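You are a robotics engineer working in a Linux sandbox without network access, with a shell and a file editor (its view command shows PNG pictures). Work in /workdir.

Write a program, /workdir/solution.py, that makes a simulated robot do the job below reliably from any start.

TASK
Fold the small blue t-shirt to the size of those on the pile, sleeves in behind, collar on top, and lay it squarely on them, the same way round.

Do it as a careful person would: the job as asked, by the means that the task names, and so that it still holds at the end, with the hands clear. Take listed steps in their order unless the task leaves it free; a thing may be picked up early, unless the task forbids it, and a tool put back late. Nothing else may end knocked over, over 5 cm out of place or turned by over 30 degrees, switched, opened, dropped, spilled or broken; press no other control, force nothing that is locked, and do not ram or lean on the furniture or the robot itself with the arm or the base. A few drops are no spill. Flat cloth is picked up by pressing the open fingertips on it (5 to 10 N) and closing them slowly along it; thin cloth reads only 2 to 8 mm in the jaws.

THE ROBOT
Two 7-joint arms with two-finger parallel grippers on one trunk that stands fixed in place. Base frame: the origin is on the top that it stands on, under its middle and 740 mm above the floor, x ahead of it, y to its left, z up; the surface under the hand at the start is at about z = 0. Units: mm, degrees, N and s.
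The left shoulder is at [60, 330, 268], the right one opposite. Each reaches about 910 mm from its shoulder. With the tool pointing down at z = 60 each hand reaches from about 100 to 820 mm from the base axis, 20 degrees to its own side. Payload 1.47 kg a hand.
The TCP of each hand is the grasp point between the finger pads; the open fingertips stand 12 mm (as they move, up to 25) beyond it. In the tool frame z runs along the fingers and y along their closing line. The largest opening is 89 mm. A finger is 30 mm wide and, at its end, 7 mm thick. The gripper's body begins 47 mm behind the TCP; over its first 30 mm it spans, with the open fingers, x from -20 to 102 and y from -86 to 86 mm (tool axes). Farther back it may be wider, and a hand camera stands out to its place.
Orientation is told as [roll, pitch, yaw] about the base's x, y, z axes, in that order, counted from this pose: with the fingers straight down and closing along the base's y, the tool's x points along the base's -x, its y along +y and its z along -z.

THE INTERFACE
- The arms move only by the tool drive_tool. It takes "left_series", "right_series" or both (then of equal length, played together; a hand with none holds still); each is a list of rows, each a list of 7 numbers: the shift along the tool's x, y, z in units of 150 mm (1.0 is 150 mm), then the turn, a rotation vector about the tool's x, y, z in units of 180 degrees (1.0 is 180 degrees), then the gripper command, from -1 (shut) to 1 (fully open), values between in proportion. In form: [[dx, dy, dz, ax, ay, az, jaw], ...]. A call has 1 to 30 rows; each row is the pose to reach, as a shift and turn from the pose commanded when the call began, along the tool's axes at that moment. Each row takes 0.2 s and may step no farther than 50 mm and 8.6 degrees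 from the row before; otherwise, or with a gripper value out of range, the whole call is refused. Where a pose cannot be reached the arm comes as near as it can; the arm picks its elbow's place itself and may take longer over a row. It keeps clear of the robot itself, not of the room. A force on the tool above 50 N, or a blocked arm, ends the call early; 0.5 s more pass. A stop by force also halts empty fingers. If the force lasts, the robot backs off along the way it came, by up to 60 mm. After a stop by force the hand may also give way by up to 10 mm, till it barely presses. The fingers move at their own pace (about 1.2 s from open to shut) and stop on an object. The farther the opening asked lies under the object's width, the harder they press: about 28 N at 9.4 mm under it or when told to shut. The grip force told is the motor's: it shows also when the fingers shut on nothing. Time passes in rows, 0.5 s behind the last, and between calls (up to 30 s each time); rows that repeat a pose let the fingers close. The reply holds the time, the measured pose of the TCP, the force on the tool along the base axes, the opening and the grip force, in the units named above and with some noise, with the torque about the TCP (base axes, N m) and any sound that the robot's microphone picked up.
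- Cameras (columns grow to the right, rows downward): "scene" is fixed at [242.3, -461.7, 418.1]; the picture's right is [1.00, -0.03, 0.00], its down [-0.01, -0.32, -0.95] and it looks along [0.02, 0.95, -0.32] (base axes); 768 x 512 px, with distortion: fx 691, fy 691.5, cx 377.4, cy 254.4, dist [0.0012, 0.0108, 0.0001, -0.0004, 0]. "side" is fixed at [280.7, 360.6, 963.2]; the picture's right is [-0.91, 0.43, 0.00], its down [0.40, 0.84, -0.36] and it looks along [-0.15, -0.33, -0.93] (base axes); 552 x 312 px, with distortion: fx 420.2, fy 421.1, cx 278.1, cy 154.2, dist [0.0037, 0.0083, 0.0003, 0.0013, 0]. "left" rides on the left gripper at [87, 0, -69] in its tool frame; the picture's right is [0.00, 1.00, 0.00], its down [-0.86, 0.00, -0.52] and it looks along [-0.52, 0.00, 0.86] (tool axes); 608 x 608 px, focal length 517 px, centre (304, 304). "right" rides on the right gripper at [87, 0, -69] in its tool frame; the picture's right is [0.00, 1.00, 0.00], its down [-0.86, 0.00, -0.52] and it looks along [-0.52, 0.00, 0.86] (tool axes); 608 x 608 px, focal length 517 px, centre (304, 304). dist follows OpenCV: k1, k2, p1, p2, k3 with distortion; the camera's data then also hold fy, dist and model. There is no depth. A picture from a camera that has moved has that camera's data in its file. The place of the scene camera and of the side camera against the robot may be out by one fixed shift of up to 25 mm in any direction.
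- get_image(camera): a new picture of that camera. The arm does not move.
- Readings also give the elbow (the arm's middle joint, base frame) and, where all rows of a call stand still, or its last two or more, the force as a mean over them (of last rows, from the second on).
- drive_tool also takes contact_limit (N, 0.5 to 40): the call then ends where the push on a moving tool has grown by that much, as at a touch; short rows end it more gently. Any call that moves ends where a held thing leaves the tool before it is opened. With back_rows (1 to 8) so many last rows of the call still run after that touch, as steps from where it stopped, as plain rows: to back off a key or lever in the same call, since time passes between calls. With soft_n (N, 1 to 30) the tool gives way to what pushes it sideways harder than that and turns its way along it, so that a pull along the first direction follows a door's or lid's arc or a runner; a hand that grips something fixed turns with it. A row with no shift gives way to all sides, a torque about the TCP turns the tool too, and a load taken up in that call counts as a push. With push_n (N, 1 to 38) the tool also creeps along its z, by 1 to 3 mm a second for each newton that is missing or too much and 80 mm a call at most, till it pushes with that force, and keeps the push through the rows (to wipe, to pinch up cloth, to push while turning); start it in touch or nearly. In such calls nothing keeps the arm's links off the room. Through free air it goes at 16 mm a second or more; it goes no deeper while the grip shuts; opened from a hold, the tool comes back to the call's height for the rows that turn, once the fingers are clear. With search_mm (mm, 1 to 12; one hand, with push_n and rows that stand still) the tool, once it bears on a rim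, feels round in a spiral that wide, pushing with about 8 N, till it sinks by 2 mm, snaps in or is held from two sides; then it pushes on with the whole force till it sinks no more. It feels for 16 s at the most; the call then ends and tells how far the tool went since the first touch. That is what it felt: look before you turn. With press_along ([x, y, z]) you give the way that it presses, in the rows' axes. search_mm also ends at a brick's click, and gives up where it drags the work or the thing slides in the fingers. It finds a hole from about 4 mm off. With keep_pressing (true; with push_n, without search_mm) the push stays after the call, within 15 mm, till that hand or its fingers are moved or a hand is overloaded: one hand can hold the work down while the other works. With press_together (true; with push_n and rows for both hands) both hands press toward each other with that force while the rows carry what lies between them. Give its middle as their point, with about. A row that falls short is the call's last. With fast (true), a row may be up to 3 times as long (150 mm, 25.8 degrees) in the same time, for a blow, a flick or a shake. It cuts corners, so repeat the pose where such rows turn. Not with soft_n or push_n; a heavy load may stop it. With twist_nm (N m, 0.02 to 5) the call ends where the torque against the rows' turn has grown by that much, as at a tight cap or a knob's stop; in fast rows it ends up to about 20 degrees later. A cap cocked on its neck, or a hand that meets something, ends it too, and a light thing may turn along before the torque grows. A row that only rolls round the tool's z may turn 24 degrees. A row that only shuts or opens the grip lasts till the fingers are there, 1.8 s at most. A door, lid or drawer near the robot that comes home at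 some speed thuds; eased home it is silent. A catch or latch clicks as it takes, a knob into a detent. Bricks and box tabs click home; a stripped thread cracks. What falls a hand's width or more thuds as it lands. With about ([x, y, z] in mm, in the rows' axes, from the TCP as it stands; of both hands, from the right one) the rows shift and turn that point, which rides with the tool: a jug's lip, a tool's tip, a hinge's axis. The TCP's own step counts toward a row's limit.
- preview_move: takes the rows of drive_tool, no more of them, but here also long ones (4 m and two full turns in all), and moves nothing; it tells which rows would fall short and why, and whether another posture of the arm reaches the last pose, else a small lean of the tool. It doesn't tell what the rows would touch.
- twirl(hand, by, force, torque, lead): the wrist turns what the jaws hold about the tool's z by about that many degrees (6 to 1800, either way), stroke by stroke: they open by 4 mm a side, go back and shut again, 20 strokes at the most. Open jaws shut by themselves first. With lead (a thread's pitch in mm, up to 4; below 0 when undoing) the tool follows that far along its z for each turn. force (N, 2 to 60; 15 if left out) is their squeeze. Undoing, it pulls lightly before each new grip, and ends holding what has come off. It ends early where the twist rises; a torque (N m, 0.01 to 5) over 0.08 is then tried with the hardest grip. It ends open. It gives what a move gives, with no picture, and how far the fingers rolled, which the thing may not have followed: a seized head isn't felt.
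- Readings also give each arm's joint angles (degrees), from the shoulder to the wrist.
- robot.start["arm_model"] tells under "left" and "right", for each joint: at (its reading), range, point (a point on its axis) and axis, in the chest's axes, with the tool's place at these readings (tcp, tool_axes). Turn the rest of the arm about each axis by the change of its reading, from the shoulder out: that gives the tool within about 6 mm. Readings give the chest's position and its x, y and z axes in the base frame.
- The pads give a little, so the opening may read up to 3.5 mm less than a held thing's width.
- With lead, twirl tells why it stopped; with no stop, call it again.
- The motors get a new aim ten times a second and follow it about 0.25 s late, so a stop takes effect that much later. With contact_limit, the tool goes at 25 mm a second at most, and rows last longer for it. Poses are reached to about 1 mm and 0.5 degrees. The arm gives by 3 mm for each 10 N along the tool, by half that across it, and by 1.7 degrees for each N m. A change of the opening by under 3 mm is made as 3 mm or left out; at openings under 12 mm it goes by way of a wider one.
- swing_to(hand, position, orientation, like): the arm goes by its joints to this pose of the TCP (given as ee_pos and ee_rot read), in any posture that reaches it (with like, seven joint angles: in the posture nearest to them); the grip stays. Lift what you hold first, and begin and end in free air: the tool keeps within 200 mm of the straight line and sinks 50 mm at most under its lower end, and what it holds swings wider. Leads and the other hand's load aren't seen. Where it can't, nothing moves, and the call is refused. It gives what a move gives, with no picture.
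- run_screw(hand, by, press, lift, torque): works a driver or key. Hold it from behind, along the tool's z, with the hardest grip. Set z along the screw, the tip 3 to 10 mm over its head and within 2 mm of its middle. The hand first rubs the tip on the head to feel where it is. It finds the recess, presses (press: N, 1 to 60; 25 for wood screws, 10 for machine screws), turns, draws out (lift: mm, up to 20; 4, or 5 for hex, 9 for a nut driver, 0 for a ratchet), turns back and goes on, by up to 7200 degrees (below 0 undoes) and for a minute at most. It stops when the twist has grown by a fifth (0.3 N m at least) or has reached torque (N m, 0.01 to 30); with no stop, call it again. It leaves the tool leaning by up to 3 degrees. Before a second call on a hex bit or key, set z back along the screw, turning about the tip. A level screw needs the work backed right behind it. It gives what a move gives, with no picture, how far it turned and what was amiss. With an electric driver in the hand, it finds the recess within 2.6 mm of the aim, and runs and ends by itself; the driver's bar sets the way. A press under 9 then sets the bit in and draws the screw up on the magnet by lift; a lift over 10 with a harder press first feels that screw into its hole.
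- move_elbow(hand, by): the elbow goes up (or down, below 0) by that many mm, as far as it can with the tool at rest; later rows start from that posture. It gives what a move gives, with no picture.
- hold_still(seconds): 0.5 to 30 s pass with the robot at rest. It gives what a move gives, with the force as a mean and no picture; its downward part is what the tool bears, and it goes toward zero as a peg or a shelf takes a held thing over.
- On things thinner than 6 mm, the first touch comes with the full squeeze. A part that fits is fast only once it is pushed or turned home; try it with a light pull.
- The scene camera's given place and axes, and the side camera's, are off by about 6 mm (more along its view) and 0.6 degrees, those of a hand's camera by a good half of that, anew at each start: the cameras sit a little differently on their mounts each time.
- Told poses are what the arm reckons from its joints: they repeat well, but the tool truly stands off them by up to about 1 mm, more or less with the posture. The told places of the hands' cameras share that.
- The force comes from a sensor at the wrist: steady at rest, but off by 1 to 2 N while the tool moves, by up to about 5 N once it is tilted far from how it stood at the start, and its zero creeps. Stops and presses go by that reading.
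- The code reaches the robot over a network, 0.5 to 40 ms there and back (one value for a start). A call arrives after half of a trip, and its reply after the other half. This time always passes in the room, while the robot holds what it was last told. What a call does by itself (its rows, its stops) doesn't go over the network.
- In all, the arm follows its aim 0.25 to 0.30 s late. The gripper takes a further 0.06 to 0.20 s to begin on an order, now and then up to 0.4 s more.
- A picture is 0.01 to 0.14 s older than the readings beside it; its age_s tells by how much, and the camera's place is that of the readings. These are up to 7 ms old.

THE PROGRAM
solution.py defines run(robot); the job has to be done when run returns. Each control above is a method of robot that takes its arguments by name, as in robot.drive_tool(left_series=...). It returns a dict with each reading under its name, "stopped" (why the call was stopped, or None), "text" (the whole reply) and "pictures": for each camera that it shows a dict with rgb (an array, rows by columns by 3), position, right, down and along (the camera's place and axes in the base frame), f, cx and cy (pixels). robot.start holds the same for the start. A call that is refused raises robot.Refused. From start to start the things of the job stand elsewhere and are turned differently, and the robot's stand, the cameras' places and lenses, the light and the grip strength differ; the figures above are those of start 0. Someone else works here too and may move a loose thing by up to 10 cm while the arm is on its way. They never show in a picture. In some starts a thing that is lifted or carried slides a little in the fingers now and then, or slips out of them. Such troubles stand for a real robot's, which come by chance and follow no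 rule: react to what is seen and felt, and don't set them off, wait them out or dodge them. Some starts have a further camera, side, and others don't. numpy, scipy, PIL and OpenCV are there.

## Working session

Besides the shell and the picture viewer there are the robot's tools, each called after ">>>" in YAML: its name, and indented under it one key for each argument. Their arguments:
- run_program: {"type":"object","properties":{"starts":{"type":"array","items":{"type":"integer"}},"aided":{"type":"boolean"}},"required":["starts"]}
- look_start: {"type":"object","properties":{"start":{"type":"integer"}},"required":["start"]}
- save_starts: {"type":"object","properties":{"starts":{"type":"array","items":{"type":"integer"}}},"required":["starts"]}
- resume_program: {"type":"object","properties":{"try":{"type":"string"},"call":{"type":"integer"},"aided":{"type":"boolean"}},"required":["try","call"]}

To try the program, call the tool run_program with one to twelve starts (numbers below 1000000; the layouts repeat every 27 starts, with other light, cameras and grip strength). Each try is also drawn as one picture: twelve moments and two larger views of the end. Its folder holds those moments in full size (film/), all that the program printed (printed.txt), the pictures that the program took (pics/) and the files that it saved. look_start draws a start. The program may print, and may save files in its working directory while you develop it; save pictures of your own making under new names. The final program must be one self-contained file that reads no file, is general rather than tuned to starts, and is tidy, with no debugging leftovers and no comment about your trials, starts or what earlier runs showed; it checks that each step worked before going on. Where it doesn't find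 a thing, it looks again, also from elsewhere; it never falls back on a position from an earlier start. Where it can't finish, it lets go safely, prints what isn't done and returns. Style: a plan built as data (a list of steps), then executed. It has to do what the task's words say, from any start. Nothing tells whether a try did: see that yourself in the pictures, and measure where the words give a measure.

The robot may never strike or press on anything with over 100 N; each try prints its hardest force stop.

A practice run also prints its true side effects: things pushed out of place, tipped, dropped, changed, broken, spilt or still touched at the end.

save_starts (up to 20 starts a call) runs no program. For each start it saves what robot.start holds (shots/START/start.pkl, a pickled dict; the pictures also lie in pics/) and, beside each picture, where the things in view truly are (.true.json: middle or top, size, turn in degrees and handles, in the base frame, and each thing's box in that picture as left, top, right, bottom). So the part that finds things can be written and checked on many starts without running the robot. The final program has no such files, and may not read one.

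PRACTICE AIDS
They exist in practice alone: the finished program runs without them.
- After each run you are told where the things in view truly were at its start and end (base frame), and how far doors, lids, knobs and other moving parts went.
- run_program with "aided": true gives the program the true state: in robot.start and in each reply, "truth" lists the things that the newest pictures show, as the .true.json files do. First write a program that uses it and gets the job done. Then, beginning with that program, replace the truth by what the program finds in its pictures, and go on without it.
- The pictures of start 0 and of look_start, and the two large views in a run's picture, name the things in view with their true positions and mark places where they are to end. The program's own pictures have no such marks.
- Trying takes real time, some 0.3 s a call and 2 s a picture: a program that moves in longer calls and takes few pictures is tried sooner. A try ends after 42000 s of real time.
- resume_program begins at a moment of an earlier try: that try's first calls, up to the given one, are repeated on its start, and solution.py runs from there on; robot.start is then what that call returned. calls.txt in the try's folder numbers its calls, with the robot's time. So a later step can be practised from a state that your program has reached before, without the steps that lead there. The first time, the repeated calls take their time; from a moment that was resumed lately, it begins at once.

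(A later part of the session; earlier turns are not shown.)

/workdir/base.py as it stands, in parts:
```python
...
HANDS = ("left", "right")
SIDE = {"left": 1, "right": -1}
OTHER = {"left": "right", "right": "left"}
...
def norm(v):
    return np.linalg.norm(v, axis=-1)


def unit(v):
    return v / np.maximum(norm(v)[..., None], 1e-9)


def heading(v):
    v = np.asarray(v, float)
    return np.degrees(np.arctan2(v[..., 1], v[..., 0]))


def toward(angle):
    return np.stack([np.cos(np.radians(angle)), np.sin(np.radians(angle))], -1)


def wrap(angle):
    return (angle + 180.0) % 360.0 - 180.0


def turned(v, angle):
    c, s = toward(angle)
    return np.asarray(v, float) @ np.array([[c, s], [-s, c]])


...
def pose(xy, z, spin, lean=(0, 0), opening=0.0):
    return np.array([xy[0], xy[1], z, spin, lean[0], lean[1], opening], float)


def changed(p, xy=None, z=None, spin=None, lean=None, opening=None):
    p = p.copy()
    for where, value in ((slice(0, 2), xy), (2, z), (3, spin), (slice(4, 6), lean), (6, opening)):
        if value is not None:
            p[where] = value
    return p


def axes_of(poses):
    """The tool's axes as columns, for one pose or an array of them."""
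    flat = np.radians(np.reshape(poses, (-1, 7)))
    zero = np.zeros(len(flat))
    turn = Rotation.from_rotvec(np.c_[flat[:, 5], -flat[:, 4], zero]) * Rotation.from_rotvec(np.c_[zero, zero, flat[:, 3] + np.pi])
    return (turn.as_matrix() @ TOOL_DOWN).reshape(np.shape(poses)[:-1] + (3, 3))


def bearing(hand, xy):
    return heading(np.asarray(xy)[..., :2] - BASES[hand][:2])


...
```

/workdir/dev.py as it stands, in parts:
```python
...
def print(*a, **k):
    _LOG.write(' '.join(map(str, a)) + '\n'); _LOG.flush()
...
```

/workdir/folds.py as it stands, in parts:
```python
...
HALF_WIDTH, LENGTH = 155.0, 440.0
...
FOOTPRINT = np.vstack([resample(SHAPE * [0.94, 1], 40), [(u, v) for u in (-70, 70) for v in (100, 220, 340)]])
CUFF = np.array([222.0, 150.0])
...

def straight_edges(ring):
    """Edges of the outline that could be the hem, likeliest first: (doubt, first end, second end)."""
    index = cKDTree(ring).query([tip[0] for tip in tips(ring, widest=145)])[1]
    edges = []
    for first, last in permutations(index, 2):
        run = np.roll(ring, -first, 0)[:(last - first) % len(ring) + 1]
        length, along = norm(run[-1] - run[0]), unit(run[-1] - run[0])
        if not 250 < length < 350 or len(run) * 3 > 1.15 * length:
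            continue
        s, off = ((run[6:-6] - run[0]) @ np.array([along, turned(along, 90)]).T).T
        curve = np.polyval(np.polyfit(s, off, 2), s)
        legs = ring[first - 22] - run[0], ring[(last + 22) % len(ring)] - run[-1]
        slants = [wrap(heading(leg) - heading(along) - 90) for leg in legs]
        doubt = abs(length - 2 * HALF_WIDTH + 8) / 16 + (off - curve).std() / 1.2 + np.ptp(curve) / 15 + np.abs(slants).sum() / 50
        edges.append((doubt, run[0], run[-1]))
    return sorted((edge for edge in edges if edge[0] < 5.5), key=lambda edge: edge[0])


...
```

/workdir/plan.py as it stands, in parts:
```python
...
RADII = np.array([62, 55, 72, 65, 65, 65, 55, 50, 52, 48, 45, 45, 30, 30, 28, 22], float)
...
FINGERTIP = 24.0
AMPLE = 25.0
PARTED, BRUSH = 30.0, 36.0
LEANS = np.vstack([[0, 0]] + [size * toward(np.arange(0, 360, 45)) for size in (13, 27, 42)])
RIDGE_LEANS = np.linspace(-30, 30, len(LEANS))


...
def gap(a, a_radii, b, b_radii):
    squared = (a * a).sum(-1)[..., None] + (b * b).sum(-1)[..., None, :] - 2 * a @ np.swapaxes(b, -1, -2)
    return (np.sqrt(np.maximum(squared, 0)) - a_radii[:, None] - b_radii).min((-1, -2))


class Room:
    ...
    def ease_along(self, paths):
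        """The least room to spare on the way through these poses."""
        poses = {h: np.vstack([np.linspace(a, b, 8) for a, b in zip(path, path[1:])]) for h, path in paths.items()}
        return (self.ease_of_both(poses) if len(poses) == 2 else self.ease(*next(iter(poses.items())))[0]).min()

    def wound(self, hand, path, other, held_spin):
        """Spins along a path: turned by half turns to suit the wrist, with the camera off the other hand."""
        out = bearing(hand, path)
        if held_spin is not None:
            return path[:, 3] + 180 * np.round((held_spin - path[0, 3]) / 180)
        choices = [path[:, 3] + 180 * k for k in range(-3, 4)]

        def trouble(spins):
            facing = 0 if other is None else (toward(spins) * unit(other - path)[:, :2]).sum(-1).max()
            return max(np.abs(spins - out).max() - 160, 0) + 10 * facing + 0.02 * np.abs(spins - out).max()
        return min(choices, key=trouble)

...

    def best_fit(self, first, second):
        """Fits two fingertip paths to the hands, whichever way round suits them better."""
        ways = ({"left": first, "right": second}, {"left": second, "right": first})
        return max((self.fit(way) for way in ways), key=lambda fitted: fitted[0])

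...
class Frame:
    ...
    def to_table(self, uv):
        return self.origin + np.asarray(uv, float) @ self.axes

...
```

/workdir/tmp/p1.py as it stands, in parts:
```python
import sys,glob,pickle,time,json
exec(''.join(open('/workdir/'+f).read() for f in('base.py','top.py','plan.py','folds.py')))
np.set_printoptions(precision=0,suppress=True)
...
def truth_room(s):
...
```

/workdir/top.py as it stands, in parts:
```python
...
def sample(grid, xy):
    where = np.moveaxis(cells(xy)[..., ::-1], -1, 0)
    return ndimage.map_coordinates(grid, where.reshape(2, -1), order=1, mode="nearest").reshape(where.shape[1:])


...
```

View /workdir/tmp/s.png

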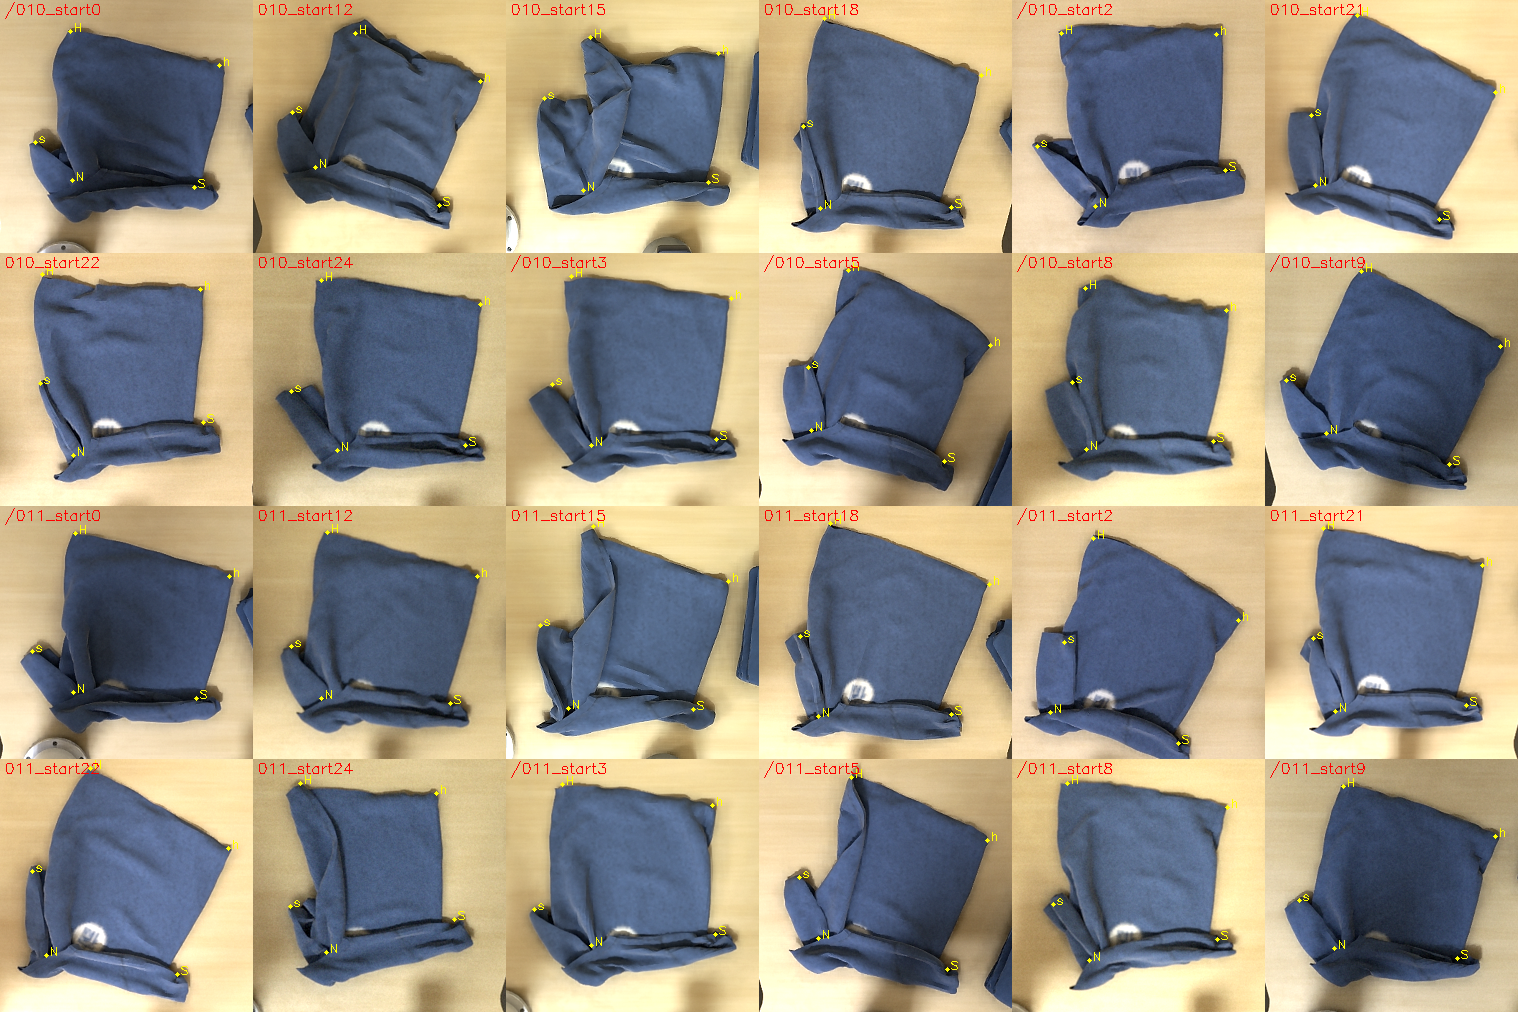

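```bash
cd /workdir && mkdir -p old && cp base.py top.py plan.py folds.py job.py old/ && python3 - <<'E'
import re
p=open('plan.py').read()
p=p.replace('''LEANS = np.vstack([[0, 0]] + [size * toward(np.arange(0, 360, 45)) for size in (13, 27, 42)])
RIDGE_LEANS = np.linspace(-30, 30, len(LEANS))
''','''LEANS = np.vstack([[0, 0]] + [size * toward(np.arange(0, 360, 45)) for size in (13, 27, 42)])
MORE_LEANS = np.vstack([[0, 0]] + [size * toward(np.arange(0, 360, 30)) for size in (10, 20, 31, 43, 55, 67)])
''')
a=p.index('    def wound(self'); b=p.index('    def best_fit')
p=p[:a]+'''    def wound(self, hand, path, other):
        """The spin to begin a path with: turned by half turns to suit the wrist, with the camera off the other hand."""
        out = bearing(hand, path)

        def trouble(spins):
            facing = 0 if other is None else (toward(spins) * unit(other - path)[:, :2]).sum(-1).max()
            return max(np.abs(spins - out).max() - 160, 0) + 10 * facing + 0.02 * np.abs(spins - out).max()
        return min((path[:, 3] + 180 * k for k in range(-3, 4)), key=trouble)[0]

    def fit(self, paths, spins=None, pinch=True, leans=LEANS):
        """Turns paths of the fingertips into paths of the hands, leaned as far as they need to be.

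        At a pinch, the first point, both fingers have to stand level. Returns the room to spare and the paths."""
        options, ease, balls, strain = {}, {}, {}, 0
        for hand, path in paths.items():
            path = np.array(path)
            other = np.array(paths[OTHER[hand]]) if len(paths) == 2 else None
            first = spins[hand] if spins else self.wound(hand, path, other)
            wanted, out = path[:, 3] + 180 * np.round((first - path[0, 3]) / 180), bearing(hand, path)
            path[:, 3] = np.clip(wanted, out - 162, out + 162)
            strain = max(strain, np.abs(wanted - path[:, 3]).max())
            poses = np.repeat(path[:, None], len(leans), 1)
            poses[..., 4:6] += leans
            if pinch:
                poses[0, :, 4:6] = np.linspace(-30, 30, len(leans))[:, None] * toward(path[0, 3])
            axes = axes_of(poses)
            poses[..., :3] -= FINGERTIP * axes[..., 2]
            poses[..., 2] += 15 * np.abs(axes[..., 2, 0]) + (7 + poses[..., 6] / 2) * np.abs(axes[..., 2, 1])
            options[hand] = poses
            ease[hand], balls[hand] = self.ease(hand, poses)
        cost = {h: 0.25 * norm(options[h][..., 4:6]) for h in paths}
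        if len(paths) == 2:
            spare = np.minimum(np.minimum(ease["left"][:, :, None], ease["right"][:, None]),
                               gap(balls["left"][:, :, None], RADII, balls["right"][:, None], RADII))
            merit = np.minimum(spare, AMPLE) - cost["left"][:, :, None] - cost["right"][:, None]
            picks = dict(zip(HANDS, np.divmod(merit.reshape(len(merit), -1).argmax(1), len(leans))))
        else:
            (hand,) = paths
            merit = np.minimum(ease[hand], AMPLE) - cost[hand]
            picks = {hand: merit.argmax(1)}
        fitted = {h: [poses[i] for poses, i in zip(options[h], picks[h])] for h in paths}
        worst = min(merit.reshape(len(merit), -1).max(1).min(), self.ease_along(fitted) + 8)
        crossing = max(r[1] - l[1] for l, r in zip(paths["left"], paths["right"])) if len(paths) == 2 else 0
        return worst - max(strain - 10, 0) - 0.2 * max(crossing - 100, 0), fitted

'''+p[b:]
open('plan.py','w').write(p)

f=open('folds.py').read()
a=f.index('CUFF = '); b=f.index('def straight_edges')
f=f[:a]+'''CUFF = np.array([228.0, 140.0])
BITE = 28.0
JAWS = 42.0
INSET = BITE - JAWS / 2
LOOP = 13.0
TAPER = 4.0
HANG = LENGTH - BITE
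HEM_GRIP = 2 * HALF_WIDTH - 42
RIDGES = ((0, 0), (45, 10), (-45, 10), (90, 14))
FULL_LAY = [(-35, HANG + 55), (-22, HANG + 8), (205, 0.46 * HANG), (HANG - 12, 9)]
SHORT_LAY = [(-35, HANG + 30), (-25, 365), (200, 150), (270, 22)]
SHORT_FOOTPRINT = np.array([(u, v) for u in np.linspace(-190, 160, 8) for v in np.linspace(0, 300, 7)])


class Lay:
    """A way to lay out the hanging shirt: both hands follow a course of (v, z), so that it trails out flat.

    left is the side of the frame, 1 or -1, on which the left hand goes."""

    def __init__(self, frame, left, course):
        self.frame, self.left, self.course = frame, left, course

    def paths(self, width):
        return {h: self.frame.path([(self.left * SIDE[h] * width / 2, v, z) for v, z in self.course], 90) for h in HANDS}

    def lift(self, left, right):
        """Lifts two grips, whose spins point into the cloth, to hang over the frame, each turned to face the other."""
        line, width = heading(left - right), norm((left - right)[:2])
        swing = wrap(self.frame.angle + 90 * self.left - 90) - wrap(line - 90)
        middle, above = (left + right)[:2] / 2, self.frame.to_table((0, 0.4 * self.course[-1][0]))
        paths = {}
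        for hand, grip in zip(HANDS, (left, right)):
            facing = wrap(line + 90 + 90 * SIDE[hand] - grip[3])
            paths[hand] = [pose(middle + t * (above - middle) + SIDE[hand] * width / 2 * toward(line + t * swing), z,
                                grip[3] + t * (swing + facing)) for t, z in ((0, 0), (0.15, 120), (0.6, 290), (1, HANG + 50))]
        return paths

    def fit(self, room, left, right, every=1):
        """Fits the lift and the lay together."""
        lift, lay = self.lift(left, right), self.paths(HEM_GRIP)
        return room.fit({h: lift[h] + [changed(p, spin=lift[h][-1][3]) for p in lay[h][::every]] for h in HANDS})

    def far_grips(self):
        """Grips on the far edge of what has been laid, with the hands changed over."""
        return [pose(self.frame.to_table((side * HEM_GRIP / 2 - 30, 50)), 0, self.frame.angle - 90 * side)
                for side in (-self.left, self.left)]


def side_paths(frame, side, crease, sleeve, cuff, corner, ridge):
    """One hand on the sleeve and one on the hem's corner turn a side over onto the back.

    The sleeve is taken where it lies and drawn out to cuff first. All are (u, v) with u counted outward."""
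    reach, v = cuff[0] - BITE - crease, cuff[1] - 10
    upper = [(sleeve[0] - INSET, sleeve[1], 0), (crease + reach + 3, v + 4, 22), (crease + 0.4 * reach, v, 0.88 * reach),
             (crease - 0.25 * reach, v, 0.78 * reach), (crease - reach + LOOP, v, 16)]
    inset = np.array([INSET, 20]) + abs(np.sin(np.radians(ridge))) * np.array([13, -8])
    u, v = corner - inset
    lower = [(u, v, 0), (corner[0] - BITE, v, 16), (crease + 12, v, 42), (crease - 18, v, 38),
             (2 * (crease - TAPER) - (corner[0] - BITE) + LOOP, v, 14)]
    return frame.path(np.array(upper) * [side, 1, 1], 0), frame.path(np.array(lower) * [side, 1, 1], ridge * side)


def fit_side(room, frame, side, crease, sleeve, cuff, corner, every=1):
    best = (-np.inf, None)
    for ridge, drawback in RIDGES:
        if best[0] < AMPLE - drawback - 3:
            spare, paths = room.best_fit(*(p[::every] for p in side_paths(frame, side, crease, sleeve, cuff, corner, ridge)))
            best = max(best, (spare - drawback, paths), key=lambda fitted: fitted[0])
    return best


def hem_paths(frame, grips, crease):
    """The hands carry the hem, which they take at the (u, v) of grips, over to the shoulders."""
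    paths = []
    for u, hem in grips:
        arm = hem - BITE - crease
        course = [(hem - INSET, 0), (crease + 0.8 * arm, 0.35 * arm), (crease + 0.25 * arm, 0.75 * arm),
                  (crease - 0.35 * arm, 0.65 * arm), (crease - arm + 2 * LOOP, 24)]
        paths.append(frame.path([(u, v, z) for v, z in course], 90))
    return paths


def folding_merit(room, frame):
    """The room that the arms have for the three folds in this frame."""
    corner = np.array([HALF_WIDTH, LENGTH])
    hem = hem_paths(frame, ((62, LENGTH), (-62, LENGTH)), 218)
    return [room.best_fit(*([path[0], path[2], path[5]] for path in hem))[0],
            *(fit_side(room, frame, side, 92, CUFF, CUFF, corner, every=4)[0] for side in (1, -1))]


def site_merit(room, frame):
    paths = {hand: path[::2] for hand, path in Lay(frame, -1, FULL_LAY).paths(HEM_GRIP).items()}
    return [room.fit(paths, pinch=False)[0], *folding_merit(room, frame)]


'''+f[b:]
open('folds.py','w').write(f)
E
cat > tmp/p5.py <<'E'
"""sideways first lay on truth rooms"""
exec(open('/workdir/tmp/p1.py').read().split("if __name__")[0])
def heap_grips(T):
    S,N=np.array(T['own_corners'][3][:2]),np.array(T['neck'][:2]); a=unit(N-S)
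    return pose(N+30*turned(a,100)*0+5*a,0,heading(-a)+25),pose(S-5*a,0,heading(a)+8)
for s in eval(sys.argv[1]):
    room,pf,T=truth_room(s); t=time.time(); g=heap_grips(T)
    site=room.site(FOOTPRINT,lambda f:site_merit(room,f),180+np.arange(-60,61,15)); main=Lay(site,-1,FULL_LAY); out=[]
    for a in eval(sys.argv[2]):
        def merit(f):
            lay=Lay(f,1,SHORT_LAY); return [lay.fit(room,*g,every=2)[0],room.fit({h:p[:2] for h,p in main.lift(*lay.far_grips()).items()})[0]]
        f=room.site(SHORT_FOOTPRINT,merit,a+np.arange(-30,31,15)); lay=Lay(f,1,SHORT_LAY); real=[]
        for H,h in(((87,0),(-195,105)),((110,30),(-190,40)),((70,-10),(-190,140))):
            H,h=f.to_table(H),f.to_table(h); w=unit(H-h); real.append(main.fit(room,pose(h+21*w,0,heading(w)),pose(H-21*w,0,heading(-w)))[0])
        out.append(f"{f.origin} {f.angle:.0f} foot {sample(room.free,f.to_table(SHORT_FOOTPRINT)).min():.0f} {np.array(merit(f))} real {np.array(real)}")
    print(s,'site',site.origin,round(site.angle),np.array(site_merit(room,site)),' | '.join(out),round(time.time()-t),flush=True)
E
(python3 tmp/p5.py "range(0,27,2)" "(-90,90)" > tmp/o1.txt &  python3 tmp/p5.py "range(1,27,2)" "(-90,90)" > tmp/o2.txt; wait); cat tmp/o1.txt tmp/o2.txt | sort -n
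```

```text
0 site [140. 280.] 159 [18. 14. 12.  8.] [345.  60.] -90 foot 25 [22. 25.] real [-3. 15. -9.] | [145. 287.] 113 foot -4 [6. 8.] real [-24.  -6. -11.] 24
1 site [137.  97.] 182 [25. 18. 22. 24.] [353. -51.] -75 foot 68 [18. 25.] real [25. 25. 25.] | [255. 180.] 90 foot 27 [18. 25.] real [25. 25. 19.] 7
2 site [167. -30.] 180 [25. 25. 25. 25.] [ 345. -120.] -90 foot 25 [18. 25.] real [25. 25. 25.] | [324.  59.] 75 foot 68 [22. 25.] real [14. 25.  5.] 7
3 site [166.  84.] 191 [25. 22. 24. 24.] [353. -38.] -69 foot 57 [22. 25.] real [25. 25. 25.] | [285. 180.] 90 foot 57 [18. 25.] real [25. 25. 16.] 7
4 site [167. -30.] 180 [25. 25. 25. 25.] [ 362. -137.] -80 foot 19 [18. 25.] real [25. 25. 25.] | [324.  59.] 75 foot 68 [21. 25.] real [14. 25.  5.] 8
5 site [ 325. -402.] 236 [ 8. 18.  8. 12.] [349. 180.] -90 foot 27 [14. 19.] real [8. 7. 8.] | [ 332. -146.] 102 foot 27 [14. 23.] real [ -8.   7. -10.] 21
6 site [192. 166.] 153 [18. 18. 20. 19.] [353. -51.] -75 foot 68 [18. 25.] real [15. 15. 15.] | [285. 240.] 90 foot 38 [14. 25.] real [15. 15.  9.] 8
7 site [145. 269.] 149 [22. 15. 12. 12.] [383.   9.] -75 foot 29 [22. 25.] real [22. 16. 22.] | [217. 261.] 105 foot 36 [14. 25.] real [22. 22. 22.] 10
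8 site [167.  60.] 180 [25. 25. 22. 25.] [383.   9.] -75 foot 29 [22. 25.] real [25. 25. 25.] | [259. 163.] 102 foot 33 [18. 25.] real [25. 25. 25.] 6
9 site [137. 188.] 174 [25. 14. 12.  8.] [375.  30.] -90 foot 30 [22. 25.] real [-8. 22. -8.] | [198. 269.] 110 foot 17 [14. 25.] real [19. 14. 22.] 10
10 site [167. -30.] 180 [25. 25. 25. 25.] [ 375. -120.] -90 foot 25 [18. 25.] real [25. 25. 25.] | [324.  59.] 75 foot 68 [22. 25.] real [14. 25.  5.] 7
11 site [ 89. 169.] 185 [  5.  14.  -8. -10.] [405.  88.] -79 foot 10 [21. 24.] real [-10.   2. -10.] | [ 337. -168.] 82 foot 19 [ 5. 15.] real [-13.  -8. -26.] 25
12 site [162.  70.] 168 [25. 22. 23. 22.] [353. -51.] -75 foot 68 [18. 25.] real [25. 25. 25.] | [315.  90.] 90 foot 31 [18. 25.] real [25. 25. 19.] 7
13 site [197. 358.] 140 [11. 11. 14.  9.] [413.  39.] -75 foot 32 [22. 25.] real [11. 11. 11.] | [257. 254.] 104 foot 45 [14. 25.] real [11. 11. 11.] 14
14 site [170. 123.] 153 [25. 18. 25. 25.] [383.   9.] -75 foot 29 [22. 25.] real [25. 18. 25.] | [255. 180.] 90 foot 27 [18. 25.] real [25. 25. 16.] 7
15 site [154. -64.] 235 [ 7.  2. 18.  4.] [375.   6.] -69 foot 43 [18. 25.] real [15. 15. 15.] | [285. 206.] 84 foot 29 [15. 25.] real [-10.   6. -30.] 16
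16 site [138. 202.] 169 [22. 14. 12.  9.] [413.  39.] -75 foot 32 [22. 25.] real [22. 22. 22.] | [257. 254.] 104 foot 46 [14. 25.] real [22. 22. 22.] 8
17 site [167.  60.] 180 [25. 25. 25. 25.] [347. -44.] -80 foot 25 [22. 24.] real [25. 25. 25.] | [284.  58.] 105 foot 31 [18. 25.] real [25. 25. 25.] 6
18 site [195.  76.] 187 [25. 23. 25. 24.] [353. -38.] -69 foot 57 [18. 25.] real [25. 25. 25.] | [247.  81.] 105 foot 28 [20. 21.] real [25. 25. 25.] 5
19 site [223. 192.] 142 [22. 18. 21. 20.] [353. -38.] -69 foot 56 [22. 25.] real [19.  9. 22.] | [255. 180.] 90 foot 27 [18. 25.] real [22. 22. 16.] 6
20 site [204. 209.] 141 [25. 18. 21. 25.] [383.   9.] -75 foot 29 [22. 25.] real [22. 12. 25.] | [217. 261.] 105 foot 33 [14. 25.] real [24. 23. 22.] 6
21 site [167.  60.] 180 [25. 25. 24. 25.] [353. -51.] -75 foot 25 [18. 25.] real [25. 25. 25.] | [345. 120.] 90 foot 36 [18. 25.] real [25. 25. 16.] 6
22 site [167.  60.] 180 [25. 25. 25. 25.] [353. -38.] -69 foot 57 [22. 25.] real [25. 25. 25.] | [294.  89.] 75 foot 26 [22. 25.] real [15. 25.  5.] 6
23 site [111. 112.] 184 [22. 15. 11. 13.] [383.   9.] -75 foot 25 [22. 25.] real [-7. 22. -8.] | [235. 270.] 105 foot 15 [14. 25.] real [13. 22. 13.] 6
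24 site [183. 109.] 175 [25. 22. 25. 21.] [383.   9.] -75 foot 29 [22. 25.] real [25. 25. 25.] | [285. 180.] 90 foot 57 [18. 25.] real [25. 25. 16.] 6
25 site [167. -30.] 180 [25. 25. 25. 25.] [ 318. -142.] -79 foot 21 [18. 25.] real [25. 25. 25.] | [324.  59.] 75 foot 68 [22. 25.] real [14. 25.  5.] 5
26 site [241. 175.] 144 [25. 18. 19. 19.] [375.  30.] -90 foot 52 [22. 25.] real [14. 14. 14.] | [285. 240.] 90 foot 38 [14. 25.] real [14. 14.  9.] 6
```

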